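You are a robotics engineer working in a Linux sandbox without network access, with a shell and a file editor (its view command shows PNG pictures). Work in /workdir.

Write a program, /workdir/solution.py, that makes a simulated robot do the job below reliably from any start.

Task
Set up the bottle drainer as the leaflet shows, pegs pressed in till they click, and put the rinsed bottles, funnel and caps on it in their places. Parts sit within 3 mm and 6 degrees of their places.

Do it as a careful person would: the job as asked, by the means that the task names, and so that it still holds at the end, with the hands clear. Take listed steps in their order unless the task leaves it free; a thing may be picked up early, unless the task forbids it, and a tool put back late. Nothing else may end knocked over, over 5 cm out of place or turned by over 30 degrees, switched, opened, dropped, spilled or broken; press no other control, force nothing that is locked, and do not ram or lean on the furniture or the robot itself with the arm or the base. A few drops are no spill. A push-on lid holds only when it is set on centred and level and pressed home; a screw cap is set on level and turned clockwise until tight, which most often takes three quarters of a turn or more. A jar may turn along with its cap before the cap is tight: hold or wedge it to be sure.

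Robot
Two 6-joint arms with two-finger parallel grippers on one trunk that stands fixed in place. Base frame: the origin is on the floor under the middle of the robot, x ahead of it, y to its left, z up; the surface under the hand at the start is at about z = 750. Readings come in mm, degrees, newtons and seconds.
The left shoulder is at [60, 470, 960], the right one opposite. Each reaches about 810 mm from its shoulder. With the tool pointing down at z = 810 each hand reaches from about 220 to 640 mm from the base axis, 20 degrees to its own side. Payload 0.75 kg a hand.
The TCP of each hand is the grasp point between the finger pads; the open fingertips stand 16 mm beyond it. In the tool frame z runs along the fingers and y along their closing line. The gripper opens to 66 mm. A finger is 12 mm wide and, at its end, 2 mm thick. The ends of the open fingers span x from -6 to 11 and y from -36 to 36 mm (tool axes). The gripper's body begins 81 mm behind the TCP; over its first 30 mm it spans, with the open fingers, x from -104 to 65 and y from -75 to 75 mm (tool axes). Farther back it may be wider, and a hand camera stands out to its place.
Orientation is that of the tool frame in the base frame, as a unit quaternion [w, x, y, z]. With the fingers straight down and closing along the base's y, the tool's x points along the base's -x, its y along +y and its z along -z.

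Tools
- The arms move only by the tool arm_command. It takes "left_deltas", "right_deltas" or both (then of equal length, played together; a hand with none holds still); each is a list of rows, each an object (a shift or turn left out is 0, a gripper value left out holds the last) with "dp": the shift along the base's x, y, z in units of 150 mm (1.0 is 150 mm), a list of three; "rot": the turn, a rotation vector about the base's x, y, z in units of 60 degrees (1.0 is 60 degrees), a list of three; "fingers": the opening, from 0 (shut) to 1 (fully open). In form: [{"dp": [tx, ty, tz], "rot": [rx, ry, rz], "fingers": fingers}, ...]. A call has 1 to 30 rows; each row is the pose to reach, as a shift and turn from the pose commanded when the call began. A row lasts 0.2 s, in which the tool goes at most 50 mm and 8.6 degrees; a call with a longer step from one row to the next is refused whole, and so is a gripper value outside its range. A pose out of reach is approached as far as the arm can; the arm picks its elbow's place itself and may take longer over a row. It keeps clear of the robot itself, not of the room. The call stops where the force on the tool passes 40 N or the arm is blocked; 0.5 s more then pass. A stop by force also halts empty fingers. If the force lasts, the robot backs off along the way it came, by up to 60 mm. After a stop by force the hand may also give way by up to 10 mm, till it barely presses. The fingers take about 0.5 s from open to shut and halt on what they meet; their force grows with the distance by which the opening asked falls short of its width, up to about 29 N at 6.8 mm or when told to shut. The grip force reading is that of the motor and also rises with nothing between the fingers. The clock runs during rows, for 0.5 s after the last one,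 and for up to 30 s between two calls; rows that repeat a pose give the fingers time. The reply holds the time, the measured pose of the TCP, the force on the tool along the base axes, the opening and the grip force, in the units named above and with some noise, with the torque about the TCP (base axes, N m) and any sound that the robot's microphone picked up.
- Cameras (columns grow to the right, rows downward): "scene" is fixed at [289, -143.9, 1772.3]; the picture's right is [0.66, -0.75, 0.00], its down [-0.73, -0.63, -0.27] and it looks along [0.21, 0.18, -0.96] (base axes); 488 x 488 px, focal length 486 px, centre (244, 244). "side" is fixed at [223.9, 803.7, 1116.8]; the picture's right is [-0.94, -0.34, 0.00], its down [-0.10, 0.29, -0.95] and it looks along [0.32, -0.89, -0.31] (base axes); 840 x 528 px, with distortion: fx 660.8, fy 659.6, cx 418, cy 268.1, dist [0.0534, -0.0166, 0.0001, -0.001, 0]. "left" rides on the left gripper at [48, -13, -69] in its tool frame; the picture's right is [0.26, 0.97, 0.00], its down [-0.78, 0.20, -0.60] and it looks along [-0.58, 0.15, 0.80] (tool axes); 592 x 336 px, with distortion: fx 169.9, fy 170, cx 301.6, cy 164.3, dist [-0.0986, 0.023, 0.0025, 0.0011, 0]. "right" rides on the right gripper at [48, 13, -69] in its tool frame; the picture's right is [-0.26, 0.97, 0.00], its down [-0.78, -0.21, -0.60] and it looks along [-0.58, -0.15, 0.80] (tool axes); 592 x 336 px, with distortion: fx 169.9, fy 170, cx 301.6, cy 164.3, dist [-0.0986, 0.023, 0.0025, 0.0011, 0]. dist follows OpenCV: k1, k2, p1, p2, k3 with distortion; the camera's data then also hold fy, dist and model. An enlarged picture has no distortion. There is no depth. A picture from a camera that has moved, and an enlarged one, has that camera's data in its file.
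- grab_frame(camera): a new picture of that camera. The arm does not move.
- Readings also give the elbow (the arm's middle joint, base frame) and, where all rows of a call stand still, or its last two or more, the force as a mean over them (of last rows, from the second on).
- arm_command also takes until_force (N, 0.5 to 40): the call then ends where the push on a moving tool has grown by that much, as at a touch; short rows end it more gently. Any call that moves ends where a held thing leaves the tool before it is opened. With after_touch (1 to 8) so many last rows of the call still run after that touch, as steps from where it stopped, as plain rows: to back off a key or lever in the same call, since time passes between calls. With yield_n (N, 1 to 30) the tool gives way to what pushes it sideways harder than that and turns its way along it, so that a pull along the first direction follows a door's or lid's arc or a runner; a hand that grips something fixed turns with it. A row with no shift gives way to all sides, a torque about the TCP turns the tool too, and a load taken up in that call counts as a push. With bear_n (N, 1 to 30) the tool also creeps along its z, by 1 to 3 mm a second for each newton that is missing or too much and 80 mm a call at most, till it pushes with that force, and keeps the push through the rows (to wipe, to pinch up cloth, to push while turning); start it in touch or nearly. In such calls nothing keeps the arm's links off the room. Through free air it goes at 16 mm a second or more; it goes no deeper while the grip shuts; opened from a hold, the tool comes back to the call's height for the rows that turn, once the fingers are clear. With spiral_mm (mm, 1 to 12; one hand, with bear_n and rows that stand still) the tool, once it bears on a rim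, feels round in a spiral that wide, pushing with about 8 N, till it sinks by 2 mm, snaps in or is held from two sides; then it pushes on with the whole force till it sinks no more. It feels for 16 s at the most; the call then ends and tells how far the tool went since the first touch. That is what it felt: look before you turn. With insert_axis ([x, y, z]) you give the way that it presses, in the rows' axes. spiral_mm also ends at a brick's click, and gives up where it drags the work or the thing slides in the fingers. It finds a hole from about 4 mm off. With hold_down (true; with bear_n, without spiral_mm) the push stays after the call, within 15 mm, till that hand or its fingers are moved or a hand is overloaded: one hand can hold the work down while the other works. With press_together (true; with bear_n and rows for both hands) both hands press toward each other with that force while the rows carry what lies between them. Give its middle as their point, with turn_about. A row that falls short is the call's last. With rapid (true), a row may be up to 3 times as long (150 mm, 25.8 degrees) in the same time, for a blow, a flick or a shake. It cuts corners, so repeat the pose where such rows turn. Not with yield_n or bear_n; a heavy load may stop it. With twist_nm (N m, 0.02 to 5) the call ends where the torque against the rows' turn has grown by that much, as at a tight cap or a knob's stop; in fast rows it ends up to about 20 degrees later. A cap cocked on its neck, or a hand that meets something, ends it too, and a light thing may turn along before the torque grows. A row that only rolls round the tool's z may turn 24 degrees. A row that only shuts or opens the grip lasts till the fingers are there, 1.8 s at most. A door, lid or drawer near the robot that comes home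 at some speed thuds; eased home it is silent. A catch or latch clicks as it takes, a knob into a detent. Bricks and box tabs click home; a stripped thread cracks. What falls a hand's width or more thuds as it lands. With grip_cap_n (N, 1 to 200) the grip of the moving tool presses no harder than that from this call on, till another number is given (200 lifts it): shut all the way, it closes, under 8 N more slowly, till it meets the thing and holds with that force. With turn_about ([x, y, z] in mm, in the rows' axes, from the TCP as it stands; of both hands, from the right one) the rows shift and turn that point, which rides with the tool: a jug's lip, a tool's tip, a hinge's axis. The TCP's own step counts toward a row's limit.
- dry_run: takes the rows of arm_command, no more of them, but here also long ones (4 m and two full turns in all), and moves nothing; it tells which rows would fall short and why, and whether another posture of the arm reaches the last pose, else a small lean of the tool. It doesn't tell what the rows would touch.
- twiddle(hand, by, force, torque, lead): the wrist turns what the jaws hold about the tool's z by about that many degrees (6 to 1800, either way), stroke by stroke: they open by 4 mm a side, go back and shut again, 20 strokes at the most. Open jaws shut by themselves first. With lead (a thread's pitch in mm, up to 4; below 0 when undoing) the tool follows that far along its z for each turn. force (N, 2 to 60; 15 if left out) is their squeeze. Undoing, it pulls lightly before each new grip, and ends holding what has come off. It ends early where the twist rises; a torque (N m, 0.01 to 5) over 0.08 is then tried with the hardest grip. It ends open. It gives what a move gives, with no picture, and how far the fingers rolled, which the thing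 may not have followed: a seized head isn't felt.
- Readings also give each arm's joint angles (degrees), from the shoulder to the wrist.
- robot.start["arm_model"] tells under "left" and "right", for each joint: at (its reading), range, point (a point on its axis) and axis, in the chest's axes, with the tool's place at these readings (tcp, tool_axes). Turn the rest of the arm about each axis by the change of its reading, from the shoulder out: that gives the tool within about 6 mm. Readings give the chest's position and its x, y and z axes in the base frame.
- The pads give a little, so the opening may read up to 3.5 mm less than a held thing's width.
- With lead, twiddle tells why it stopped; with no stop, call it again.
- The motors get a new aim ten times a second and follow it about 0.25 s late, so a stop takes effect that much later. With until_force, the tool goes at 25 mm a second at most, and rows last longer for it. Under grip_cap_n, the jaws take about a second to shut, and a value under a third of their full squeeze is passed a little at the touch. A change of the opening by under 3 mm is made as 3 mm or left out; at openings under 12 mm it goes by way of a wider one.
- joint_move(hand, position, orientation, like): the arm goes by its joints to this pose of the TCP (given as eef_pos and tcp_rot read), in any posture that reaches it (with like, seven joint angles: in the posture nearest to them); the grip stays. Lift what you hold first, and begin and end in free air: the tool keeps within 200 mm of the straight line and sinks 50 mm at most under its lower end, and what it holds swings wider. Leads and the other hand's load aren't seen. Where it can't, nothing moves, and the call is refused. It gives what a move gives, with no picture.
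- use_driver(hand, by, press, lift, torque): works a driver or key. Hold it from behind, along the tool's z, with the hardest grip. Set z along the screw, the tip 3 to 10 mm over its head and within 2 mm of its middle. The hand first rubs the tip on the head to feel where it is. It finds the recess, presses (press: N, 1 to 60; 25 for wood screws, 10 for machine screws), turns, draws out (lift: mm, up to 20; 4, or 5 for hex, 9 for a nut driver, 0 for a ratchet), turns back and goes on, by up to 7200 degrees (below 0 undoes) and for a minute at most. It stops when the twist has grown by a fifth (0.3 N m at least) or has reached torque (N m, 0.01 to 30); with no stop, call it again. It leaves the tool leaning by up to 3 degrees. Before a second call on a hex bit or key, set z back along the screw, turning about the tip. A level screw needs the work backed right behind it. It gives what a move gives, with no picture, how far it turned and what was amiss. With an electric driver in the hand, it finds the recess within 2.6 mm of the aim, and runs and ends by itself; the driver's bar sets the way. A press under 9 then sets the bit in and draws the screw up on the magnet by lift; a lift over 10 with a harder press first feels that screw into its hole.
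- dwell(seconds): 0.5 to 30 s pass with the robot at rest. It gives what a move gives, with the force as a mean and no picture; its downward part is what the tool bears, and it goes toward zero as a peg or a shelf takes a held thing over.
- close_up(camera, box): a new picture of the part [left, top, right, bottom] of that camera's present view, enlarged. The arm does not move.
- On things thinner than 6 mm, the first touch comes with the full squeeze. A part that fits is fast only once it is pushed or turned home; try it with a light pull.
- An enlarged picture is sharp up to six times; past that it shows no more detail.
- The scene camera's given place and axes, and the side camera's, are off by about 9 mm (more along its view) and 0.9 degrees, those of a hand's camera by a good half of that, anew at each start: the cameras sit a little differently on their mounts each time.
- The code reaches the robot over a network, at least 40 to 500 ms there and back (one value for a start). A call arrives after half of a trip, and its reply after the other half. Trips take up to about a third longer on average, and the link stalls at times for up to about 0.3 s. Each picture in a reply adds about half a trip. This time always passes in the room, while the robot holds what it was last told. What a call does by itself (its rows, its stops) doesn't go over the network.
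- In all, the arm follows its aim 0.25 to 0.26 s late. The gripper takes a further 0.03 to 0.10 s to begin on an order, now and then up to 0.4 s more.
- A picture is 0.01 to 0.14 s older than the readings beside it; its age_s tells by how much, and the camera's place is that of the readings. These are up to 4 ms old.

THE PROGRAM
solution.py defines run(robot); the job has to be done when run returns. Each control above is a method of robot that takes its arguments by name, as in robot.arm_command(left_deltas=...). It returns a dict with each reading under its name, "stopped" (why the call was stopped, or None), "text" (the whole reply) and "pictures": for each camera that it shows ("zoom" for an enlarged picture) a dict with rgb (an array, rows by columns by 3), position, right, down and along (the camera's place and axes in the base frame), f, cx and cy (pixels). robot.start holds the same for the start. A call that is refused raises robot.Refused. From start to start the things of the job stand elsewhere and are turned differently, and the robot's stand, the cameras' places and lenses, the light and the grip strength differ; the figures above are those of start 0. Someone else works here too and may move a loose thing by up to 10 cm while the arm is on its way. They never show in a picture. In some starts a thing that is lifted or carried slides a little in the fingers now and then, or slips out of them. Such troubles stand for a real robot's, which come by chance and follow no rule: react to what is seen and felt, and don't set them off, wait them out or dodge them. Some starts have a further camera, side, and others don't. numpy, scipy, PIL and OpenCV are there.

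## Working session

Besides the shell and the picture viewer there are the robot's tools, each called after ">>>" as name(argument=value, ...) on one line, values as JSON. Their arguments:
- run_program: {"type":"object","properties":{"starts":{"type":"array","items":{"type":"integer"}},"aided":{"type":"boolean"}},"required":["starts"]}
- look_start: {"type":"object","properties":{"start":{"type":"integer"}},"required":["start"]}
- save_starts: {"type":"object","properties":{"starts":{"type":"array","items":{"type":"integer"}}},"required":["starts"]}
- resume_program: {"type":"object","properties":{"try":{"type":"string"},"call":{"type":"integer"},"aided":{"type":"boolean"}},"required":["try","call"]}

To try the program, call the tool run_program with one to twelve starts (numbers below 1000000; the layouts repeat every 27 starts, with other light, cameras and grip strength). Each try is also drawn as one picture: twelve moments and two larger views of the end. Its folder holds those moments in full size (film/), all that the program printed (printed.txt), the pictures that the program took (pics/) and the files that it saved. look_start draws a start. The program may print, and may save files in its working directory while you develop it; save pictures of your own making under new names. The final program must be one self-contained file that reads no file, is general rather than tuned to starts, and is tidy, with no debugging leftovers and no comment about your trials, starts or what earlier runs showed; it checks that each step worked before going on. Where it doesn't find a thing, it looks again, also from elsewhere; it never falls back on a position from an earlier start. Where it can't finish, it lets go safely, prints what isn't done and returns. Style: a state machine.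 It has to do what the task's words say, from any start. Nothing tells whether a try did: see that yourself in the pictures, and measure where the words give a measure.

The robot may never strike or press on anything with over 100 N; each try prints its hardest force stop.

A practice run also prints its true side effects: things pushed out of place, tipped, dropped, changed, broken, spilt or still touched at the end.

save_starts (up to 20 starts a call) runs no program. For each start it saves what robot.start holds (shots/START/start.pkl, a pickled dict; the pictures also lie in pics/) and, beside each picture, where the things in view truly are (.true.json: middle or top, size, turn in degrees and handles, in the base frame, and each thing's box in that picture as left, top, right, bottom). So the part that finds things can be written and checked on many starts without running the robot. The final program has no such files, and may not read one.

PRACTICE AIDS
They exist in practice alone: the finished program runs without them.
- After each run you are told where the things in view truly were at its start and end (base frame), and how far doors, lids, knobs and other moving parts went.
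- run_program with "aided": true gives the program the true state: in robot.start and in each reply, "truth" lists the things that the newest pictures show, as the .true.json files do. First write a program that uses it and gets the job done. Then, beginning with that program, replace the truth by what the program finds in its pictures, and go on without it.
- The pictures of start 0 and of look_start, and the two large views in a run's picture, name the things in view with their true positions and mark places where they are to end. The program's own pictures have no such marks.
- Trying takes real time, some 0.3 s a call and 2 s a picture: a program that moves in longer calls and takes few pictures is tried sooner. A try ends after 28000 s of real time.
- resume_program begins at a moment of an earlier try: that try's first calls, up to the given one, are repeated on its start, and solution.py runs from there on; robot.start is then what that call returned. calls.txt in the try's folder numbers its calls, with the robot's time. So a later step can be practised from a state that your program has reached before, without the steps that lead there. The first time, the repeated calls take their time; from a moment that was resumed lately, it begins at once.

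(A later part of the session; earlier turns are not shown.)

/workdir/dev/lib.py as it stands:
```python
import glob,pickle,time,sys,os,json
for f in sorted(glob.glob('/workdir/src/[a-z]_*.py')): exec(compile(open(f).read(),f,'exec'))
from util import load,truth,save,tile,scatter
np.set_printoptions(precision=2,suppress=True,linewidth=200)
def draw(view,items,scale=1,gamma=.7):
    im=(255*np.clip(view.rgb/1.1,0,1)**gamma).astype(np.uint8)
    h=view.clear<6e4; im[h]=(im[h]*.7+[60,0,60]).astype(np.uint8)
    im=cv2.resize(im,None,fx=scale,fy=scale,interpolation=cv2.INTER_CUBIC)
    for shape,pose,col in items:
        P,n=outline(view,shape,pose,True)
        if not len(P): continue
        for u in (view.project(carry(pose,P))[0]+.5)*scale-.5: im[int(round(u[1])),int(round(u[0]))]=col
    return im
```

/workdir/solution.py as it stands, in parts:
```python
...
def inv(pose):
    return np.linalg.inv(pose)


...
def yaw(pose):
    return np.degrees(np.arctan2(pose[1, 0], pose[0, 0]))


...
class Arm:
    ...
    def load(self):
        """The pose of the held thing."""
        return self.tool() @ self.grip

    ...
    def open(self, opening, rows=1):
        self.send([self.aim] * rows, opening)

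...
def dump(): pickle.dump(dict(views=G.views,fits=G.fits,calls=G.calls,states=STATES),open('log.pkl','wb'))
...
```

```bash
cd /workdir/dev; cat replay.py logv.py; grep -n "green" ../runs/038_start152/trace.txt | cut -c1-170 | tail -32; grep -n "def overlooks" -A22 ../src/e_plan.py; grep -n "def lookouts" -A25 ../src/e_plan.py
```

```text
"""Replays logged looks with the present source."""
from fin import *
import types
class Stub: pass
def world(L,n,start):
    """A job as it stood at the last state change before call n."""
    r=Stub(); r.start=load(start%27); j=Job(r); st=L['states'][max(k for k in L['states'] if k<n)]
    by={t.name:t for t in j.room.things}
    for a in j.arms:
        d=dict(st['arms'][a.name]); h=d.pop('held'); vars(a).update(d); a.held=h and by[h]; a.errors=np.r_[a.errors,0,0][:17]
    j.room.deck=st['deck']; j.room.centre=st['centre']; j.eyes.scene=st['scene']; j.eyes.white=st['white']
    for k,v in st['solids'].items(): setattr(j.room,k,[Solid(*s) for s in v])
    for t in j.room.things: t.pose,t.seat,t.slot,t.done,t.tries,t.clicked=st["things"][t.name]
    j.thing=st['thing'] and by[st['thing']]; j.state=st['state']; j.used=[]
    def look(camera,points,whole=False):
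        i=[i for i in j.ids if L['views'][i]['camera']==camera][0]; v=mkview(L,i,white=j.eyes.white[camera]); v.id=i
        v.hide_balls(np.concatenate([arm.balls(load=False)+[0,0,0,1.5 if arm.name==camera else 4] for arm in j.arms]))
        j.used.append(v); return v
    j.eyes.look=look
    return j
def pose_arms(j,L,i):
    for a in j.arms: a.q=L['views'][i]['q'][a.name]; a.opening=L['views'][i]['opening'][a.name]
def true_offset(L,ids,thing,near):
    """True offset of the thing's middle from its place, tilt and turn"""
    tr=[t for i in ids for t in L['views'][i]['truth'] or []]; d=[t for t in tr if t['name']=='bottle drainer']
    name={'peg':'long peg','rail':'cap rail','cap':'rinsed cap','funnel':'small funnel'}.get(thing.shape.kind,'rinsed '+thing.name)
    c=[t for t in tr if t['name']==name and norm(t['centre']-near)<25]
    if not d or not c or 'short' in thing.name: return None
    t=min(c,key=lambda t:norm(t['centre']-near)); D=shift(*d[0]['centre'][:2],DECK)@spin(Z,d[0]['yaw']+90)
    return np.r_[at(inv(D@thing.place@shift(thing.shape.middle))@shift(t['centre'])),min(t['tilt'],180-t['tilt']),(t['yaw']-d[0]['yaw']+90)%180-90]
def compares(run,start):
    """Yields (job, arm, logged fit, index) for each three-camera comparison"""
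    L=getlog(f'/workdir/runs/{run}_start{start}')
    for k,f in enumerate(L['fits']):
        if len(f['views'])>1 and f['shape']!='DRAINER' and L['views'][f['views'][0][0]+1]['camera']=='scene':
            i=f['views'][0][0]; j=world(L,L['views'][i]['n'],start); j.ids=[i,i+1,i+2]; pose_arms(j,L,i); arm=getattr(j,L['views'][i]['camera'])
            if j.state=='adjust': j.thing.seat=None; arm.held=j.thing
            if arm.held: arm.grip=inv(arm.tool())@f['guess']
            j.L=L; j.true=true_offset(L,j.ids,j.thing,carry(f['pose'],[j.thing.shape.middle])[0])
            yield j,arm,f,k
def est(deck,thing,pose):
    e=inv(deck@thing.place)@pose
    return np.r_[carry(e,[thing.shape.middle])[0]-thing.shape.middle,np.degrees(np.arccos(min(1,e[2,2]))),(yaw(e)+90)%180-90]
STARTS=[0,1,2,3,4,6,8,10,13,15,18,19]
"""python logv.py RUN f82 f85 v30 ... : draws fits (f) or plain views (v) of a run's log into v/log.png"""
from lib import *
def getlog(run):
    d=glob.glob(f'/workdir/runs/{run}*')[0] if not os.path.isdir(run) else run
    return pickle.load(open(d+'/log.pkl','rb'))
def mkview(L,i,pose=None,hidden=None,white=(212,212,192)):
    d=L['views'][i]; v=View.__new__(View); v.raw=cv2.imdecode(d['jpg'],1); v.lens=d['lens']; v.pose=d['pose'] if pose is None else pose
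    v.rgb=(v.raw/np.asarray(white)).astype(np.float32); v.size=np.array(v.raw.shape[1::-1]); v.camera=d['camera']
    v.clear=np.full(v.raw.shape[:2],np.inf,np.float32)
    if hidden is not None:
        h=cv2.imdecode(hidden,-1); v.clear=np.where(h>0,0,v.clear) if h.dtype==np.uint8 else np.where(h<6e4,h,v.clear).astype(np.float32)
    return v
def fitviews(L,k): return [mkview(L,*x) for x in L['fits'][k]['views']]
def crop(im,v,shape,pose,scale,m=25):
    u,d=v.project(carry(pose,shape.corners)); u=u[d>12]*scale
    if not len(u): return im
    lo=np.clip(u.min(0)-m*scale,0,np.array(im.shape[1::-1])-20).astype(int); hi=np.maximum(np.clip(u.max(0)+m*scale,0,im.shape[1::-1]).astype(int),lo+20); return im[lo[1]:hi[1],lo[0]:hi[0]]
def fitsize(im,W=640,H=480):
    s=min(W/im.shape[1],H/im.shape[0]); return cv2.resize(im,None,fx=s,fy=s,interpolation=cv2.INTER_AREA if s<1 else cv2.INTER_CUBIC)
def dots(im,v,shape,pose,scale,col):
    P,n=outline(v,shape,pose,True)
    if len(P):
        for u in (v.project(carry(pose,P))[0]+.5)*scale-.5: cv2.circle(im,(int(round(u[0])),int(round(u[1]))),0 if scale<2 else 1,col,-1)
def show(v,shape,poses,label='',whole=False,W=640,H=480):
    u,d=v.project(carry(poses[0][0],shape.corners)); u=np.clip(u[d>12],0,v.size)
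    ext=v.size if whole or not len(u) else np.minimum(np.ptp(u,axis=0)+50,v.size); s=min(W/ext[0],H/ext[1],4)
    im=draw(v,[],s)
    for p,c in poses: dots(im,v,shape,p,s,c)
    if not whole: im=crop(im,v,shape,poses[0][0],s)
    im=np.ascontiguousarray(im[:H,:W]); cv2.putText(im,label,(3,14),0,.5,(255,255,0),1); return im
if __name__=='__main__':
    L=getlog(sys.argv[1]); ims=[]; args=[a for a in sys.argv[2:] if a[0]!='-']; n=2 if len(args)<=3 else 3; W,H=(640,440) if n==2 else (500,380)
    for a in args:
        k=int(a[1:])
        if a[0] in 'fF':
            f=L['fits'][k]; sh=globals()[f['shape']]
            for v in fitviews(L,k): ims.append(show(v,sh,[(f['pose'],(255,0,0))]+([(f['guess'],(0,0,255))] if '-g' in sys.argv else []),f'{a} {v.camera} {f["support"]:.2f}',a[0]=='F',W,H))
        else:
            v=mkview(L,k); im=fitsize(draw(v,[]),W,H); cv2.putText(im,f'{a} n{L["views"][k]["n"]} {v.camera}',(3,14),0,.5,(255,255,0),1); ims.append(im)
    save('/workdir/v/log.png',tile(ims,min(n,len(ims)))); print(len(L['views']),'views',len(L['fits']),'fits')
570:[336 564]     fit#341 BIG_BOTTLE green ['scene', 'left', 'right'] sup 0.89/254 [ 9.2 -0.3 -0.2 -0.7 -9.  -0.5]
571:[336 564]     fit#342 BIG_BOTTLE green ['scene', 'left', 'right'] sup 0.90/256 [-7.8 -2.3 -0.8 -2.9 10.8 -0.8]
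572:[336 564]     fit#343 BIG_BOTTLE green ['scene', 'left', 'right'] sup 0.89/254 [ 19.1   0.9  -2.7   0.8 -20.8  -0. ]
573:[336 564]     fit#344 BIG_BOTTLE green ['scene', 'left', 'right'] sup 0.89/255 [-17.6  -3.5  -3.9  -4.6  22.7   0.4]
574:[336 564]     fit#345 BIG_BOTTLE green ['scene', 'left', 'right'] sup 0.89/256 [ 29.7   2.2  -8.1   2.5 -34.7   0.1]
575:[336 564]     fit#346 BIG_BOTTLE green ['scene', 'left', 'right'] sup 0.65/257 [-26.2  -4.2 -10.5  -6.2  33.8   1.8]
577:[336 564] == lower green bottle right h104 tilt46 head6 roll0 cpu 47
580:[338 570] == set_down green bottle right h104 tilt46 head6 roll0 cpu 47
586:[345 574]     fit#350 BIG_BOTTLE green ['scene', 'left', 'right'] sup 0.93/206 [ 0.1  0.4 -0.1  0.6 -0.6 -0.4]
593:[350 578]     fit#354 BIG_BOTTLE green ['scene', 'left', 'right'] sup 0.93/212 [ 0.1 -0.   0.   0.2 -0.4 -0.1]
595:[350 578] == let_go green bottle right h104 tilt45 head6 roll0 cpu 47
596:[352 582] == check green bottle  cpu 47
600:[355 582]     fit#358 BIG_BOTTLE green ['scene', 'left', 'right'] sup 0.89/295 [ 0.3  1.  -0.2  0.3 -0.4  2. ]
601:[355 582]     seated green bottle sup 0.89/295 [ 0.9  0.3 -0.2  0.3 -0.4  1.8]
1176:[726 1097]     fit#659 BIG_BOTTLE green ['scene', 'left', 'right'] sup 0.93/432 [-0.4  0.9 -0.6 -0.  -0.3  5.2]
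1177:[726 1097]     seated green bottle sup 0.93/432 [ 0.9  1.3 -0.8  0.3 -0.7  7. ]
1207:[733 1106] == fetch green bottle  cpu 79
1210:[735 1115]     fit#678 BIG_BOTTLE green ['right'] sup 0.97/125 [ 0.8 -0.3  0.2  0.1  0.2 -1.2]
1214:[739 1125] == align green bottle right h106 tilt45 head5 roll0 cpu 79
1219:[744 1131]     fit#682 BIG_BOTTLE green ['scene', 'left', 'right'] sup 0.92/243 [ 0.  -0.1  0.   0.1  0.1  2.6]
1226:[748 1133]     fit#686 BIG_BOTTLE green ['scene', 'left', 'right'] sup 0.91/238 [-0.2 -0.1  0.2 -0.   0.   1.9]
1228:[748 1133] == lower green bottle right h106 tilt45 head1 roll0 cpu 80
1233:[752 1136]     fit#690 BIG_BOTTLE green ['scene', 'left', 'right'] sup 0.91/237 [ 0.2 -0.  -0.3  0.1 -0.3  1.5]
1237:[754 1142] == set_down green bottle right h107 tilt45 head-1 roll0 cpu 80
1243:[758 1144]     fit#694 BIG_BOTTLE green ['scene', 'left', 'right'] sup 0.87/231 [ 0.   0.   0.5  0.2 -0.  -0.4]
1246:[759 1146] == let_go green bottle right h106 tilt45 head-0 roll0 cpu 80
1247:[761 1149] == check green bottle  cpu 80
1251:[764 1149]     fit#698 BIG_BOTTLE green ['scene', 'left', 'right'] sup 0.86/300 [-0.2  0.  -0.1  0.1 -0.3 -2.8]
1252:[764 1149]     fit#699 BIG_BOTTLE green ['scene', 'left', 'right'] sup 0.91/300 [-0.1  0.  -0.1  0.1 -0.4 -3.2]
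1253:[764 1149]     seated green bottle sup 0.91/300 [ 0.4 -0.4 -0.1  0.1 -0.4 -3. ]
1262:[769 1156]     fit#705 BIG_BOTTLE green ['scene', 'left', 'right'] sup 0.94/430 [ 0.3  0.3 -0.7 -0.2  0.  -1.4]
1263:[769 1156]     seated green bottle sup 0.94/430 [ 0.7 -0.3 -0.8 -0.1 -0.4 -4.4]
457:def overlooks(room, arm, spot, slant):
458-    """Postures, the best first, from which a hand's camera sees all round a spot of the table, at some slant."""
459-    target = np.r_[spot[:2], DECK + 40]
460-    q, sight = lookouts(room, arm, target, (280, 340, 400), 30)
461-    corners = target + grid([-100, 0, 100], [-130, 0, 130], [-40, 90])
462-    return q[np.argsort(strain(q) + 6 * norm(sight - slant) ** 2 - 8 * in_sight(arm, q, corners))]
463-
464-
465-def telling_postures(arm, q, deck, count):
466-    """Those among some postures whose pictures of the deck tell most about an arm's errors."""
467-    loose_errors = ARM_FREEDOM * np.r_[np.ones(12), 10, 10, 1, 1, 1]
468-    seen = np.array([inv(arm.camera(q, arm.errors + step)) @ deck for step in .01 * np.diag(loose_errors)])
469-    slopes = np.moveaxis(untwist(inv(inv(arm.camera(q)) @ deck) @ seen), 0, -1) / .01
470-    news = np.einsum('nia,nib,i->nab', slopes, slopes, np.array([.4, .4, .6, .15, .15, .08]) ** -2.)
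471-    known, chosen, last = np.eye(len(loose_errors)), [], arm.q
472-    for _ in range(count):
473-        gain = np.linalg.slogdet(known + news)[1] - np.abs(q - last).max(1) / 150
474-        known, last = known + news[gain.argmax()], q[gain.argmax()]
475-        chosen.append(last)
476-    ordered = [arm.q]
477-    while chosen:
478-        ordered.append(chosen.pop(int(np.argmin([np.abs(p - ordered[-1]).max() for p in chosen]))))
479-    return ordered[1:]
409:def lookouts(room, arm, target, distances, lowest):
410-    """Postures in which a hand's camera sees a point past the fingers, and the lines of sight."""
411-    attitudes = aimed(*grid(np.arange(-180, 180, 20), np.arange(0, 91, 15), np.arange(-180, 180, 30)).T)
412-    sight = attitudes[:, :3, :3] @ LINE_OF_SIGHT
413-    steep = -sight[:, Z] > np.sin(np.radians(lowest))
414-    attitudes, sight = attitudes[steep], sight[steep]
415-    eyes = np.concatenate([shift(target - far * sight) @ attitudes for far in distances])
416-    q, sight = arm.joints(eyes @ shift(-at(arm.mount))), np.tile(sight, (len(distances), 1))
417-    good = strain(q) < 1.2
418-    good[good] = clearances(room.solids(), arm.balls(q[good], OPEN)[:, ::2]).min(-1) > 38
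419-    return q[good], sight[good]
420-
421-
422-def in_sight(arm, q, points):
423-    """For each posture, the share of some points that a hand's camera has in its picture, clear of the fingers."""
424-    local = carry(inv(arm.camera(q)), points)
425-    fingers = carry_balls(inv(arm.mount), hand_balls(arm.side, OPEN))
426-    fingers = fingers[fingers[:, Z] > 25]
427-    far = norm(fingers[:, :3])
428-    cosines = local / norm(local)[..., None] @ (fingers[:, :3] / far[:, None]).T
429-    hidden = (cosines > np.cos(np.arcsin(fingers[:, 3] / far) + .03)).any(-1)
430-    return ((np.abs(local[..., :2]) < local[..., Z:] * [1.4, .88]).all(-1) & ~hidden).mean(-1)
431-
432-
433-def outposts(room, worker, ways, points):
434-    """Postures, the best first, from which the idle hand sees the points that go with each of a worker's poses."""
```

```bash
cd /workdir/dev; cp /tmp/solution_037.py ../solution.py; export OMP_NUM_THREADS=1 OPENBLAS_NUM_THREADS=1; cat > yawg.py <<'E'
from logv import *
import sys
np.set_printoptions(precision=2,suppress=True,linewidth=200)
R=[]; w=lambda a:(a+90)%180-90
def head(g): z=inv(g)[:3,Z]; return w(np.degrees(np.arctan2(z[Y],z[X])))
def yhead(g): y=inv(g)[:3,Y]; return w(np.degrees(np.arctan2(y[Y],y[X]))-90)
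for d in sorted(sum((glob.glob(f'/workdir/runs/{r}*') for r in sys.argv[1:]),[])):
    try: L=pickle.load(open(d+'/log.pkl','rb'))
    except Exception: continue
    S=L['states']; ks=sorted(S)
    for i,k in enumerate(ks):
        st=S[k]
        if st['state']!='let_go' or 'bottle' not in st['thing']: continue
        g=st['arms'][st['arm']]['grip']
        V=[v for v in L['views'] if k<v['n']<k+8]
        tr=[t for v in V for t in v['truth'] or [] if t['name']=='rinsed '+st['thing']]; dd=[t for v in V for t in v['truth'] or [] if t['name']=='bottle drainer']
        if not tr or not dd: continue
        j=i
        while S[ks[j]]['state'] not in('fetch','hand_over','adjust'): j-=1
        how=S[ks[j]]['state']; g0=S[ks[j+1]]['arms'][st['arm']]['grip']
        true=w(tr[0]['yaw']+90-yaw(st['deck']))
        R.append((d[-12:],st['thing'][:6],st['arm'],how,yhead(g0),yhead(g),true))
pickle.dump(R,open('/tmp/yawg.pkl','wb'))
for how in('fetch','hand_over','adjust'):
  for arm in('left','right'):
   for big in (1,0):
    Q=np.array([r[4:] for r in R if r[3]==how and r[2]==arm and '038' not in r[0] and (r[1][:4] in('gree','pink'))==big])
    if len(Q)>3:
        x=Q[:,1]-Q[:,0]; p=np.polyfit(x,Q[:,2],1); fr=Q[:,2]-x
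        print(how,arm,'big' if big else 'small',len(Q),'g0 %.1f drift %.2f±%.2f'%(Q[:,0].mean(),x.mean(),x.std()),'true %.2f±%.2f max %.1f'%(Q[:,2].mean(),Q[:,2].std(),abs(Q[:,2]).max()),'slope',p,'if frozen %.2f±%.2f max %.1f'%(fr.mean(),fr.std(),abs(fr).max()))
for r in R:
    if abs(r[6])>3.2 or abs(r[6]-r[5]+r[4])>3.2: print(r[:4],np.array(r[4:]),'frozen %.1f'%(r[6]-r[5]+r[4]))
E
time python yawg.py 02[68] 03[1-68]
```

```text
fetch left big 49 g0 5.5 drift 4.22±1.01 true -0.51±0.88 max 3.0 slope [ 0.05 -0.72] if frozen -4.74±1.31 max 7.3
fetch left small 54 g0 5.5 drift 4.31±1.91 true -0.67±0.75 max 2.1 slope [ 0.07 -0.96] if frozen -4.98±1.93 max 9.7
fetch right small 6 g0 5.5 drift -0.26±4.55 true -1.60±3.65 max 7.1 slope [ 0.27 -1.53] if frozen -1.35±4.79 max 7.0
hand_over right big 65 g0 5.5 drift 1.64±2.29 true -1.62±1.93 max 5.4 slope [ 0.54 -2.52] if frozen -3.27±1.81 max 7.4
hand_over right small 117 g0 5.5 drift 3.31±1.80 true -1.06±1.49 max 6.1 slope [-0.02 -1.01] if frozen -4.38±2.37 max 13.0
adjust right big 19 g0 2.8 drift 0.23±0.68 true -1.82±2.73 max 7.1 slope [-2.81 -1.18] if frozen -2.05±3.25 max 9.6
adjust right small 21 g0 6.3 drift -0.02±0.16 true -0.36±1.14 max 2.7 slope [-0.66 -0.37] if frozen -0.34±1.17 max 2.6
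('026_start100', 'green ', 'right', 'hand_over') [ 5.5   7.27 -3.15] frozen -4.9
('026_start100', 'pink b', 'left', 'fetch') [ 5.5   9.42 -1.14] frozen -5.1
('026_start100', 'purple', 'right', 'hand_over') [ 5.5   4.25 -6.14] frozen -4.9
('026_start100', 'orange', 'left', 'fetch') [ 5.5   9.63 -2.13] frozen -6.3
('026_start100', 'purple', 'right', 'fetch') [ 5.5   0.72 -7.12] frozen -2.3
('026_start100', 'purple', 'right', 'fetch') [ 5.5   3.19 -5.11] frozen -2.8
('026_start101', 'pink b', 'right', 'hand_over') [5.5  9.33 0.23] frozen -3.6
('026_start101', 'purple', 'right', 'hand_over') [5.5  9.66 0.23] frozen -3.9
('026_start101', 'orange', 'right', 'hand_over') [ 5.5  10.91  0.22] frozen -5.2
('026_start103', 'pink b', 'left', 'fetch') [ 5.5   9.04 -0.65] frozen -4.2
('026_start103', 'purple', 'right', 'hand_over') [5.5  3.15 2.38] frozen 4.7
('026_start103', 'yellow', 'right', 'hand_over') [ 5.5  13.89 -4.63] frozen -13.0
('026_start104', 'pink b', 'left', 'fetch') [ 5.5   9.67 -1.37] frozen -5.5
('026_start104', 'purple', 'right', 'hand_over') [ 5.5  11.46 -0.38] frozen -6.3
('026_start104', 'orange', 'left', 'fetch') [ 5.5  10.15 -1.37] frozen -6.0
('026_start104', 'yellow', 'right', 'hand_over') [ 5.5   9.04 -0.39] frozen -3.9
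('/026_start71', 'green ', 'right', 'hand_over') [ 5.5  -2.21 -5.38] frozen 2.3
('/026_start71', 'green ', 'right', 'adjust') [-4.64 -4.16 -4.38] frozen -4.9
('/026_start71', 'pink b', 'left', 'fetch') [ 5.5   8.95 -0.39] frozen -3.8
('/026_start71', 'purple', 'right', 'hand_over') [5.5  9.71 0.64] frozen -3.6
('/026_start71', 'yellow', 'right', 'hand_over') [ 5.5   8.77 -1.38] frozen -4.6
('/026_start81', 'green ', 'right', 'hand_over') [ 5.5   9.67 -1.6 ] frozen -5.8
('/026_start81', 'pink b', 'left', 'fetch') [ 5.5   9.72 -0.6 ] frozen -4.8
('/026_start81', 'orange', 'left', 'fetch') [ 5.5   9.51 -1.6 ] frozen -5.6
('/026_start83', 'pink b', 'left', 'fetch') [ 5.5  10.53  0.35] frozen -4.7
('/026_start83', 'purple', 'right', 'hand_over') [ 5.5  10.8  -0.64] frozen -5.9
('/026_start83', 'orange', 'left', 'fetch') [ 5.5  10.35 -1.65] frozen -6.5
('/026_start86', 'pink b', 'left', 'fetch') [ 5.5   9.53 -1.09] frozen -5.1
('/026_start86', 'purple', 'left', 'fetch') [ 5.5   7.97 -1.08] frozen -3.6
('/026_start86', 'orange', 'left', 'fetch') [ 5.5  10.67 -0.09] frozen -5.3
('/026_start86', 'yellow', 'right', 'hand_over') [ 5.5   7.73 -1.09] frozen -3.3
('/026_start88', 'green ', 'left', 'fetch') [ 5.5  11.14  0.34] frozen -5.3
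('/026_start88', 'pink b', 'left', 'fetch') [ 5.5  11.22  0.34] frozen -5.4
('/026_start88', 'purple', 'left', 'fetch') [ 5.5   8.32 -0.66] frozen -3.5
('/026_start88', 'orange', 'left', 'fetch') [ 5.5   8.76 -0.66] frozen -3.9
('/026_start88', 'yellow', 'right', 'hand_over') [ 5.5   9.64 -0.67] frozen -4.8
('/026_start92', 'pink b', 'left', 'fetch') [ 5.5   9.67 -0.03] frozen -4.2
('/026_start92', 'purple', 'right', 'hand_over') [ 5.5   9.6  -1.04] frozen -5.1
('/026_start92', 'orange', 'left', 'fetch') [ 5.5  10.21 -0.03] frozen -4.7
('/026_start96', 'green ', 'right', 'hand_over') [ 5.5   3.84 -3.77] frozen -2.1
('/026_start96', 'green ', 'right', 'adjust') [-0.27  0.1  -3.76] frozen -4.1
('/026_start96', 'green ', 'right', 'adjust') [-4.63 -4.52 -3.77] frozen -3.9
('/026_start96', 'green ', 'right', 'adjust') [-7.74 -7.26 -2.77] frozen -3.3
('/026_start96', 'pink b', 'right', 'hand_over') [ 5.5   8.25 -1.77] frozen -4.5
('/026_start96', 'orange', 'right', 'hand_over') [ 5.5   8.33 -0.78] frozen -3.6
('/026_start96', 'yellow', 'right', 'hand_over') [ 5.5  10.67 -2.78] frozen -8.0
('028_start120', 'green ', 'right', 'hand_over') [ 5.5   8.09 -1.73] frozen -4.3
('028_start120', 'pink b', 'left', 'fetch') [ 5.5  10.44  0.27] frozen -4.7
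('028_start120', 'purple', 'left', 'fetch') [ 5.5   8.17 -1.73] frozen -4.4
('028_start120', 'yellow', 'right', 'hand_over') [ 5.5   9.4  -1.73] frozen -5.6
('028_start121', 'green ', 'right', 'hand_over') [ 5.5   7.15 -2.55] frozen -4.2
('028_start121', 'pink b', 'left', 'fetch') [ 5.5  11.32 -0.55] frozen -6.4
('028_start121', 'purple', 'right', 'hand_over') [ 5.5  10.26 -0.56] frozen -5.3
('028_start121', 'orange', 'right', 'hand_over') [ 5.5   7.17 -4.55] frozen -6.2
('028_start121', 'yellow', 'right', 'hand_over') [ 5.5  10.36 -2.56] frozen -7.4
('028_start122', 'green ', 'right', 'hand_over') [ 5.5  11.62  0.29] frozen -5.8
('028_start122', 'pink b', 'right', 'hand_over') [5.5  9.16 0.3 ] frozen -3.4
('028_start122', 'purple', 'right', 'hand_over') [ 5.5  10.11  1.31] frozen -3.3
('028_start122', 'orange', 'right', 'hand_over') [ 5.5  10.14 -0.69] frozen -5.3
('028_start122', 'yellow', 'right', 'hand_over') [5.5  9.46 0.3 ] frozen -3.7
('028_start123', 'green ', 'right', 'hand_over') [ 5.5   3.88 -5.08] frozen -3.5
('028_start123', 'green ', 'right', 'adjust') [ 0.49  1.38 -4.08] frozen -5.0
('028_start123', 'green ', 'right', 'adjust') [-2.98 -0.41 -7.07] frozen -9.6
('028_start123', 'green ', 'right', 'adjust') [-3.89 -3.68 -4.07] frozen -4.3
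('028_start123', 'pink b', 'right', 'hand_over') [ 5.5   6.78 -3.06] frozen -4.3
('028_start123', 'orange', 'right', 'hand_over') [ 5.5   8.58 -1.06] frozen -4.1
('028_start123', 'yellow', 'right', 'hand_over') [ 5.5   9.38 -2.06] frozen -5.9
('028_start124', 'green ', 'right', 'hand_over') [ 5.5   9.37 -0.41] frozen -4.3
('028_start124', 'pink b', 'left', 'fetch') [ 5.5   8.02 -2.42] frozen -4.9
('028_start124', 'purple', 'left', 'fetch') [ 5.5  12.96 -1.43] frozen -8.9
('028_start124', 'orange', 'left', 'fetch') [5.5  9.77 0.58] frozen -3.7
('028_start124', 'yellow', 'right', 'hand_over') [ 5.5   9.47 -1.42] frozen -5.4
('028_start125', 'green ', 'right', 'hand_over') [ 5.5   6.5  -3.92] frozen -4.9
('028_start125', 'pink b', 'left', 'fetch') [ 5.5   9.91 -0.92] frozen -5.3
('028_start125', 'purple', 'right', 'hand_over') [ 5.5  10.15  0.08] frozen -4.6
('028_start126', 'green ', 'right', 'hand_over') [ 5.5  11.58  0.52] frozen -5.6
('028_start126', 'pink b', 'right', 'hand_over') [ 5.5   8.46 -0.49] frozen -3.5
('028_start126', 'purple', 'right', 'hand_over') [ 5.5   8.52 -1.48] frozen -4.5
('028_start126', 'orange', 'right', 'hand_over') [ 5.5  10.38 -1.48] frozen -6.4
('028_start126', 'yellow', 'right', 'hand_over') [ 5.5  10.12 -1.48] frozen -6.1
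('028_start126', 'purple', 'right', 'fetch') [5.5  2.57 4.04] frozen 7.0
('028_start126', 'orange', 'right', 'fetch') [ 5.5  10.81 -0.97] frozen -6.3
('028_start127', 'green ', 'right', 'hand_over') [ 5.5   3.73 -5.21] frozen -3.4
('028_start127', 'pink b', 'left', 'fetch') [ 5.5   7.72 -1.22] frozen -3.4
('028_start127', 'purple', 'right', 'hand_over') [ 5.5   8.23 -3.22] frozen -5.9
('028_start127', 'orange', 'left', 'fetch') [ 5.5  10.54 -1.23] frozen -6.3
('028_start127', 'yellow', 'right', 'hand_over') [ 5.5  13.49 -4.21] frozen -12.2
('028_start128', 'pink b', 'right', 'hand_over') [ 5.5   5.5  -3.33] frozen -3.3
('028_start128', 'purple', 'right', 'hand_over') [ 5.5   9.18 -0.32] frozen -4.0
('028_start128', 'yellow', 'right', 'hand_over') [ 5.5   5.8  -3.34] frozen -3.6
('028_start129', 'green ', 'right', 'hand_over') [ 5.5   8.59 -0.9 ] frozen -4.0
('028_start129', 'pink b', 'left', 'fetch') [ 5.5   9.85 -0.91] frozen -5.3
('028_start129', 'purple', 'left', 'fetch') [ 5.5 11.2 -0.9] frozen -6.6
('028_start129', 'orange', 'left', 'fetch') [ 5.5  10.42 -0.91] frozen -5.8
('028_start129', 'yellow', 'right', 'hand_over') [ 5.5  10.04  0.1 ] frozen -4.4
('028_start130', 'green ', 'right', 'hand_over') [ 5.5   5.24 -3.26] frozen -3.0
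('028_start130', 'pink b', 'left', 'fetch') [ 5.5   8.85 -0.24] frozen -3.6
('028_start130', 'orange', 'left', 'fetch') [ 5.5   9.48 -0.23] frozen -4.2
('028_start130', 'yellow', 'right', 'hand_over') [ 5.5   8.37 -1.24] frozen -4.1
('028_start131', 'pink b', 'left', 'fetch') [ 5.5   9.53 -1.28] frozen -5.3
('028_start131', 'purple', 'right', 'hand_over') [ 5.5   8.48 -1.28] frozen -4.3
('028_start131', 'orange', 'left', 'fetch') [ 5.5  10.48 -0.29] frozen -5.3
('034_start132', 'pink b', 'left', 'fetch') [ 5.5  12.27 -0.21] frozen -7.0
('034_start132', 'purple', 'right', 'hand_over') [ 5.5  10.26 -0.2 ] frozen -5.0
('034_start132', 'orange', 'left', 'fetch') [ 5.5  11.16 -0.2 ] frozen -5.9
('034_start133', 'pink b', 'left', 'fetch') [ 5.5  10.13 -0.63] frozen -5.3
('034_start133', 'purple', 'right', 'hand_over') [ 5.5  11.69 -1.63] frozen -7.8
('034_start133', 'orange', 'left', 'fetch') [ 5.5  13.58 -1.62] frozen -9.7
('034_start133', 'yellow', 'right', 'hand_over') [ 5.5   7.15 -2.63] frozen -4.3
('034_start134', 'green ', 'right', 'hand_over') [ 5.5  7.7 -2.5] frozen -4.7
('034_start134', 'orange', 'right', 'hand_over') [ 5.5   9.01 -1.49] frozen -5.0
('034_start135', 'pink b', 'left', 'fetch') [ 5.5   9.29 -0.97] frozen -4.8
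('034_start135', 'purple', 'left', 'fetch') [ 5.5   9.7  -0.97] frozen -5.2
('034_start135', 'orange', 'left', 'fetch') [ 5.5  14.12  0.04] frozen -8.6
('034_start135', 'yellow', 'right', 'hand_over') [ 5.5   9.08 -1.99] frozen -5.6
('034_start136', 'pink b', 'left', 'fetch') [ 5.5  10.38 -0.87] frozen -5.8
('034_start136', 'purple', 'left', 'fetch') [ 5.5  10.4  -0.87] frozen -5.8
('034_start136', 'yellow', 'right', 'hand_over') [ 5.5   7.89 -2.92] frozen -5.3
('034_start137', 'green ', 'left', 'fetch') [ 5.5   9.33 -0.96] frozen -4.8
('034_start137', 'pink b', 'left', 'fetch') [ 5.5  10.01 -1.95] frozen -6.5
('034_start137', 'purple', 'right', 'hand_over') [ 5.5   7.42 -2.95] frozen -4.9
('034_start137', 'orange', 'left', 'fetch') [ 5.5   8.7  -1.95] frozen -5.2
('034_start137', 'yellow', 'right', 'hand_over') [ 5.5   8.5  -0.97] frozen -4.0
('034_start138', 'green ', 'right', 'hand_over') [5.5  9.83 0.21] frozen -4.1
('034_start138', 'pink b', 'left', 'fetch') [ 5.5   9.55 -0.77] frozen -4.8
('034_start138', 'purple', 'right', 'hand_over') [ 5.5  11.04 -0.79] frozen -6.3
('034_start138', 'orange', 'left', 'fetch') [ 5.5  10.29  0.19] frozen -4.6
('034_start138', 'yellow', 'right', 'hand_over') [ 5.5  10.51 -0.79] frozen -5.8
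('034_start139', 'pink b', 'left', 'fetch') [ 5.5  10.24 -0.  ] frozen -4.7
('034_start139', 'purple', 'left', 'fetch') [ 5.5  10.48 -1.01] frozen -6.0
('034_start139', 'orange', 'left', 'fetch') [ 5.5  12.68 -0.02] frozen -7.2
('034_start139', 'yellow', 'right', 'hand_over') [ 5.5   9.88 -0.01] frozen -4.4
('034_start140', 'green ', 'left', 'fetch') [ 5.5   9.05 -1.07] frozen -4.6
('034_start140', 'purple', 'left', 'fetch') [ 5.5  13.58 -1.06] frozen -9.1
('034_start140', 'orange', 'left', 'fetch') [ 5.5   9.59 -1.06] frozen -5.1
('034_start140', 'yellow', 'right', 'hand_over') [ 5.5   9.29 -0.06] frozen -3.9
('034_start147', 'pink b', 'left', 'fetch') [ 5.5   9.57 -0.29] frozen -4.4
('034_start147', 'purple', 'left', 'fetch') [ 5.5   9.46 -0.3 ] frozen -4.3
('034_start147', 'orange', 'left', 'fetch') [ 5.5  10.39  0.7 ] frozen -4.2
('034_start147', 'yellow', 'right', 'hand_over') [ 5.5   8.03 -3.3 ] frozen -5.8
('034_start153', 'pink b', 'right', 'hand_over') [ 5.5   9.24 -1.49] frozen -5.2
('034_start153', 'purple', 'right', 'fetch') [ 5.5  12.31  0.52] frozen -6.3
('034_start153', 'orange', 'right', 'hand_over') [ 5.5   8.51 -1.49] frozen -4.5
('034_start153', 'yellow', 'right', 'hand_over') [ 5.5   8.99 -1.48] frozen -5.0
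('034_start154', 'green ', 'right', 'hand_over') [ 5.5   6.53 -3.67] frozen -4.7
('034_start154', 'pink b', 'left', 'fetch') [ 5.5   9.99 -1.68] frozen -6.2
('034_start154', 'purple', 'right', 'hand_over') [ 5.5   6.92 -2.66] frozen -4.1
('034_start154', 'orange', 'left', 'fetch') [ 5.5   9.17 -1.65] frozen -5.3
('034_start154', 'yellow', 'right', 'hand_over') [ 5.5   7.39 -3.67] frozen -5.6
('035_start141', 'orange', 'right', 'hand_over') [ 5.5   8.48 -0.82] frozen -3.8
('035_start142', 'green ', 'left', 'fetch') [ 5.5   9.11 -0.61] frozen -4.2
('035_start142', 'pink b', 'left', 'fetch') [ 5.5  10.53  0.38] frozen -4.7
('035_start142', 'orange', 'left', 'fetch') [ 5.5   8.91 -0.62] frozen -4.0
('035_start142', 'yellow', 'right', 'hand_over') [ 5.5  10.29  0.38] frozen -4.4
('035_start142', 'green ', 'right', 'fetch') [ 5.5  10.2   3.38] frozen -1.3
('035_start143', 'pink b', 'left', 'fetch') [ 5.5  10.32  0.11] frozen -4.7
('035_start143', 'purple', 'left', 'fetch') [ 5.5   9.13 -1.88] frozen -5.5
('035_start143', 'orange', 'right', 'hand_over') [ 5.5   9.19 -0.89] frozen -4.6
('035_start143', 'yellow', 'right', 'hand_over') [ 5.5   8.56 -1.88] frozen -4.9
('035_start144', 'pink b', 'left', 'fetch') [5.5  9.81 0.54] frozen -3.8
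('035_start144', 'orange', 'right', 'hand_over') [ 5.5   9.11 -0.47] frozen -4.1
('035_start144', 'yellow', 'right', 'hand_over') [ 5.5  11.25 -1.49] frozen -7.2
('035_start145', 'green ', 'right', 'hand_over') [ 5.5  10.2  -2.68] frozen -7.4
('035_start145', 'pink b', 'right', 'hand_over') [ 5.5   8.21 -0.68] frozen -3.4
('035_start145', 'purple', 'right', 'hand_over') [ 5.5   8.62 -0.69] frozen -3.8
('035_start145', 'orange', 'right', 'hand_over') [5.5  3.99 2.32] frozen 3.8
('035_start145', 'yellow', 'right', 'hand_over') [ 5.5  10.29  0.3 ] frozen -4.5
('035_start146', 'green ', 'right', 'hand_over') [ 5.5   3.22 -5.07] frozen -2.8
('035_start146', 'pink b', 'left', 'fetch') [ 5.5   8.47 -1.07] frozen -4.0
('035_start146', 'purple', 'right', 'hand_over') [ 5.5   9.04 -1.06] frozen -4.6
('035_start146', 'orange', 'left', 'fetch') [ 5.5   9.75 -0.06] frozen -4.3
('035_start146', 'yellow', 'right', 'hand_over') [ 5.5   9.11 -1.07] frozen -4.7
('035_start148', 'green ', 'right', 'hand_over') [ 5.5   7.07 -2.62] frozen -4.2
('035_start148', 'pink b', 'left', 'fetch') [ 5.5  10.24 -0.63] frozen -5.4
('035_start148', 'purple', 'right', 'hand_over') [ 5.5  11.58  0.38] frozen -5.7
('035_start148', 'orange', 'right', 'hand_over') [ 5.5   9.89 -0.64] frozen -5.0
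('035_start148', 'yellow', 'right', 'hand_over') [ 5.5   9.89 -1.62] frozen -6.0
('035_start149', 'purple', 'right', 'hand_over') [ 5.5  10.49 -0.77] frozen -5.8
('035_start149', 'orange', 'left', 'fetch') [ 5.5   9.08 -0.77] frozen -4.4
('035_start149', 'yellow', 'right', 'hand_over') [ 5.5   9.13 -0.77] frozen -4.4
('035_start149', 'green ', 'right', 'fetch') [ 5.5   0.69 -3.77] frozen 1.0
('035_start150', 'pink b', 'right', 'hand_over') [5.5  9.46 0.61] frozen -3.3
('035_start150', 'orange', 'right', 'hand_over') [ 5.5   9.38 -0.36] frozen -4.2
('035_start150', 'yellow', 'right', 'hand_over') [ 5.5   8.41 -2.38] frozen -5.3
('035_start151', 'green ', 'right', 'hand_over') [ 5.5   3.18 -5.36] frozen -3.0
('035_start151', 'pink b', 'left', 'fetch') [ 5.5   7.93 -1.35] frozen -3.8
('035_start151', 'purple', 'left', 'fetch') [ 5.5  10.62 -0.37] frozen -5.5
('035_start151', 'orange', 'left', 'fetch') [ 5.5   8.96 -0.36] frozen -3.8
('035_start160', 'green ', 'right', 'hand_over') [ 5.5   9.67 -1.51] frozen -5.7
('035_start160', 'pink b', 'left', 'fetch') [ 5.5  11.34 -1.51] frozen -7.3
('035_start160', 'purple', 'right', 'hand_over') [ 5.5   9.02 -1.51] frozen -5.0
('035_start160', 'orange', 'left', 'fetch') [5.5  9.21 0.5 ] frozen -3.2
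('035_start160', 'yellow', 'right', 'hand_over') [ 5.5   7.79 -1.51] frozen -3.8
('035_start180', 'green ', 'right', 'hand_over') [ 5.5   8.17 -1.37] frozen -4.0
('035_start180', 'pink b', 'right', 'hand_over') [ 5.5   8.94 -1.38] frozen -4.8
('035_start180', 'purple', 'right', 'hand_over') [ 5.5   8.49 -1.37] frozen -4.4
('035_start180', 'orange', 'right', 'hand_over') [ 5.5   8.73 -1.38] frozen -4.6
('035_start180', 'yellow', 'right', 'hand_over') [ 5.5   8.1  -2.37] frozen -5.0
('036_start150', 'green ', 'right', 'hand_over') [ 5.5   5.89 -5.08] frozen -5.5
('036_start150', 'pink b', 'right', 'hand_over') [ 5.5   7.12 -2.08] frozen -3.7
('036_start150', 'orange', 'right', 'hand_over') [ 5.5   8.27 -2.07] frozen -4.8
('036_start150', 'yellow', 'right', 'hand_over') [ 5.5   7.92 -3.07] frozen -5.5
('036_start152', 'green ', 'right', 'hand_over') [ 5.5   4.82 -5.08] frozen -4.4
('036_start152', 'green ', 'right', 'adjust') [ 0.93  1.32 -5.08] frozen -5.5
('036_start152', 'green ', 'right', 'adjust') [-2.26 -2.11 -4.08] frozen -4.2
('036_start152', 'pink b', 'left', 'fetch') [ 5.5   8.92 -1.07] frozen -4.5
('036_start152', 'purple', 'right', 'hand_over') [ 5.5  10.39 -2.07] frozen -7.0
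('036_start152', 'orange', 'left', 'fetch') [ 5.5  11.19 -0.06] frozen -5.7
('036_start152', 'yellow', 'right', 'hand_over') [ 5.5   9.94 -0.08] frozen -4.5
('036_start155', 'pink b', 'right', 'hand_over') [ 5.5   7.75 -1.03] frozen -3.3
('036_start155', 'orange', 'right', 'hand_over') [ 5.5   8.82 -2.02] frozen -5.3
('036_start155', 'yellow', 'right', 'hand_over') [ 5.5   8.35 -2.03] frozen -4.9
('036_start156', 'green ', 'right', 'hand_over') [ 5.5   9.71 -0.37] frozen -4.6
('036_start156', 'pink b', 'left', 'fetch') [ 5.5  10.41 -0.36] frozen -5.3
('036_start156', 'orange', 'left', 'fetch') [ 5.5   9.43 -1.36] frozen -5.3
('036_start156', 'yellow', 'right', 'hand_over') [ 5.5  10.35  0.64] frozen -4.2
('036_start157', 'green ', 'right', 'hand_over') [ 5.5   5.86 -2.98] frozen -3.3
('036_start157', 'pink b', 'left', 'fetch') [5.5  9.78 0.04] frozen -4.2
('036_start157', 'purple', 'right', 'hand_over') [ 5.5   9.11 -1.96] frozen -5.6
('036_start157', 'orange', 'left', 'fetch') [ 5.5  12.63  0.04] frozen -7.1
('036_start157', 'yellow', 'right', 'hand_over') [ 5.5   7.11 -2.96] frozen -4.6
('036_start158', 'pink b', 'left', 'fetch') [ 5.5   9.68 -0.32] frozen -4.5
('036_start158', 'purple', 'right', 'hand_over') [ 5.5   9.19 -0.31] frozen -4.0
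('036_start158', 'orange', 'left', 'fetch') [ 5.5   9.64 -1.31] frozen -5.4
('036_start158', 'yellow', 'right', 'hand_over') [ 5.5   9.99 -2.34] frozen -6.8
('036_start159', 'pink b', 'left', 'fetch') [ 5.5  10.35 -0.22] frozen -5.1
('036_start159', 'purple', 'right', 'hand_over') [ 5.5   9.15 -0.22] frozen -3.9
('036_start159', 'orange', 'left', 'fetch') [ 5.5   9.83 -0.24] frozen -4.6
('036_start161', 'purple', 'right', 'hand_over') [ 5.5   9.61 -2.49] frozen -6.6
('036_start161', 'orange', 'right', 'hand_over') [ 5.5  10.44 -0.49] frozen -5.4
('036_start161', 'yellow', 'right', 'hand_over') [ 5.5   9.62 -1.49] frozen -5.6
('036_start162', 'green ', 'right', 'hand_over') [ 5.5   5.49 -3.67] frozen -3.7
('036_start162', 'pink b', 'left', 'fetch') [ 5.5   8.44 -0.66] frozen -3.6
('036_start162', 'orange', 'left', 'fetch') [ 5.5  12.21  0.34] frozen -6.4
('036_start162', 'yellow', 'right', 'hand_over') [ 5.5   9.35 -0.69] frozen -4.5
('036_start164', 'green ', 'left', 'fetch') [ 5.5  10.8   0.24] frozen -5.1
('036_start164', 'pink b', 'left', 'fetch') [ 5.5   9.4  -0.76] frozen -4.7
('036_start164', 'orange', 'left', 'fetch') [ 5.5  10.07 -0.74] frozen -5.3
('036_start164', 'yellow', 'right', 'hand_over') [ 5.5   9.35 -0.77] frozen -4.6
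('036_start165', 'green ', 'right', 'hand_over') [ 5.5   7.86 -3.2 ] frozen -5.6
('036_start165', 'pink b', 'left', 'fetch') [ 5.5  10.85  0.8 ] frozen -4.5
('036_start165', 'purple', 'right', 'hand_over') [ 5.5  10.84 -0.18] frozen -5.5
('036_start165', 'orange', 'left', 'fetch') [ 5.5   9.48 -0.18] frozen -4.2
('036_start165', 'yellow', 'right', 'hand_over') [ 5.5   8.98 -0.2 ] frozen -3.7
('036_start181', 'green ', 'right', 'hand_over') [ 5.5   5.85 -4.8 ] frozen -5.1
('036_start181', 'pink b', 'left', 'fetch') [ 5.5   9.82 -1.81] frozen -6.1
('036_start181', 'purple', 'right', 'hand_over') [ 5.5   5.36 -4.8 ] frozen -4.7
('036_start181', 'orange', 'left', 'fetch') [ 5.5  10.22 -0.8 ] frozen -5.5
('036_start181', 'yellow', 'right', 'hand_over') [ 5.5   6.97 -3.8 ] frozen -5.3
('038_start100', 'green ', 'right', 'hand_over') [ 5.5   4.97 -3.45] frozen -2.9
('038_start100', 'pink b', 'left', 'fetch') [ 5.5   9.   -2.44] frozen -5.9
('038_start100', 'purple', 'right', 'hand_over') [ 5.5   5.59 -5.44] frozen -5.5
('038_start100', 'orange', 'left', 'fetch') [ 5.5   8.16 -2.44] frozen -5.1
('038_start100', 'yellow', 'right', 'hand_over') [ 5.5   7.45 -2.45] frozen -4.4
('038_start100', 'purple', 'right', 'fetch') [5.5  3.38 2.56] frozen 4.7
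('038_start123', 'green ', 'right', 'hand_over') [ 5.5   3.49 -6.05] frozen -4.0
('038_start123', 'green ', 'right', 'adjust') [3.82 4.07 3.98] frozen 3.7
('038_start123', 'pink b', 'right', 'hand_over') [ 5.5   9.06 -1.02] frozen -4.6
('038_start123', 'purple', 'right', 'hand_over') [5.5  9.82 0.97] frozen -3.3
('038_start123', 'orange', 'right', 'hand_over') [ 5.5   7.99 -1.02] frozen -3.5
('038_start152', 'green ', 'right', 'hand_over') [ 5.5   3.34 -6.12] frozen -4.0
('038_start152', 'green ', 'right', 'adjust') [4.04 4.53 5.88] frozen 5.4
('038_start152', 'pink b', 'left', 'fetch') [ 5.5   9.11 -1.12] frozen -4.7
('038_start152', 'purple', 'right', 'hand_over') [5.5  9.67 0.89] frozen -3.3
('038_start152', 'orange', 'left', 'fetch') [ 5.5  13.47 -0.1 ] frozen -8.1
('038_start152', 'green ', 'right', 'fetch') [ 5.5  -0.14 -6.12] frozen -0.5
('038_start211', 'green ', 'right', 'hand_over') [ 5.5   3.37 -5.2 ] frozen -3.1
('038_start211', 'pink b', 'left', 'fetch') [ 5.5   8.92 -0.2 ] frozen -3.6
('038_start211', 'purple', 'right', 'hand_over') [ 5.5  10.63 -1.19] frozen -6.3
('038_start211', 'yellow', 'right', 'adjust') [9.83 9.7  3.81] frozen 3.9
real	0m12.934s
user	0m6.943s
sys	0m3.179s
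```

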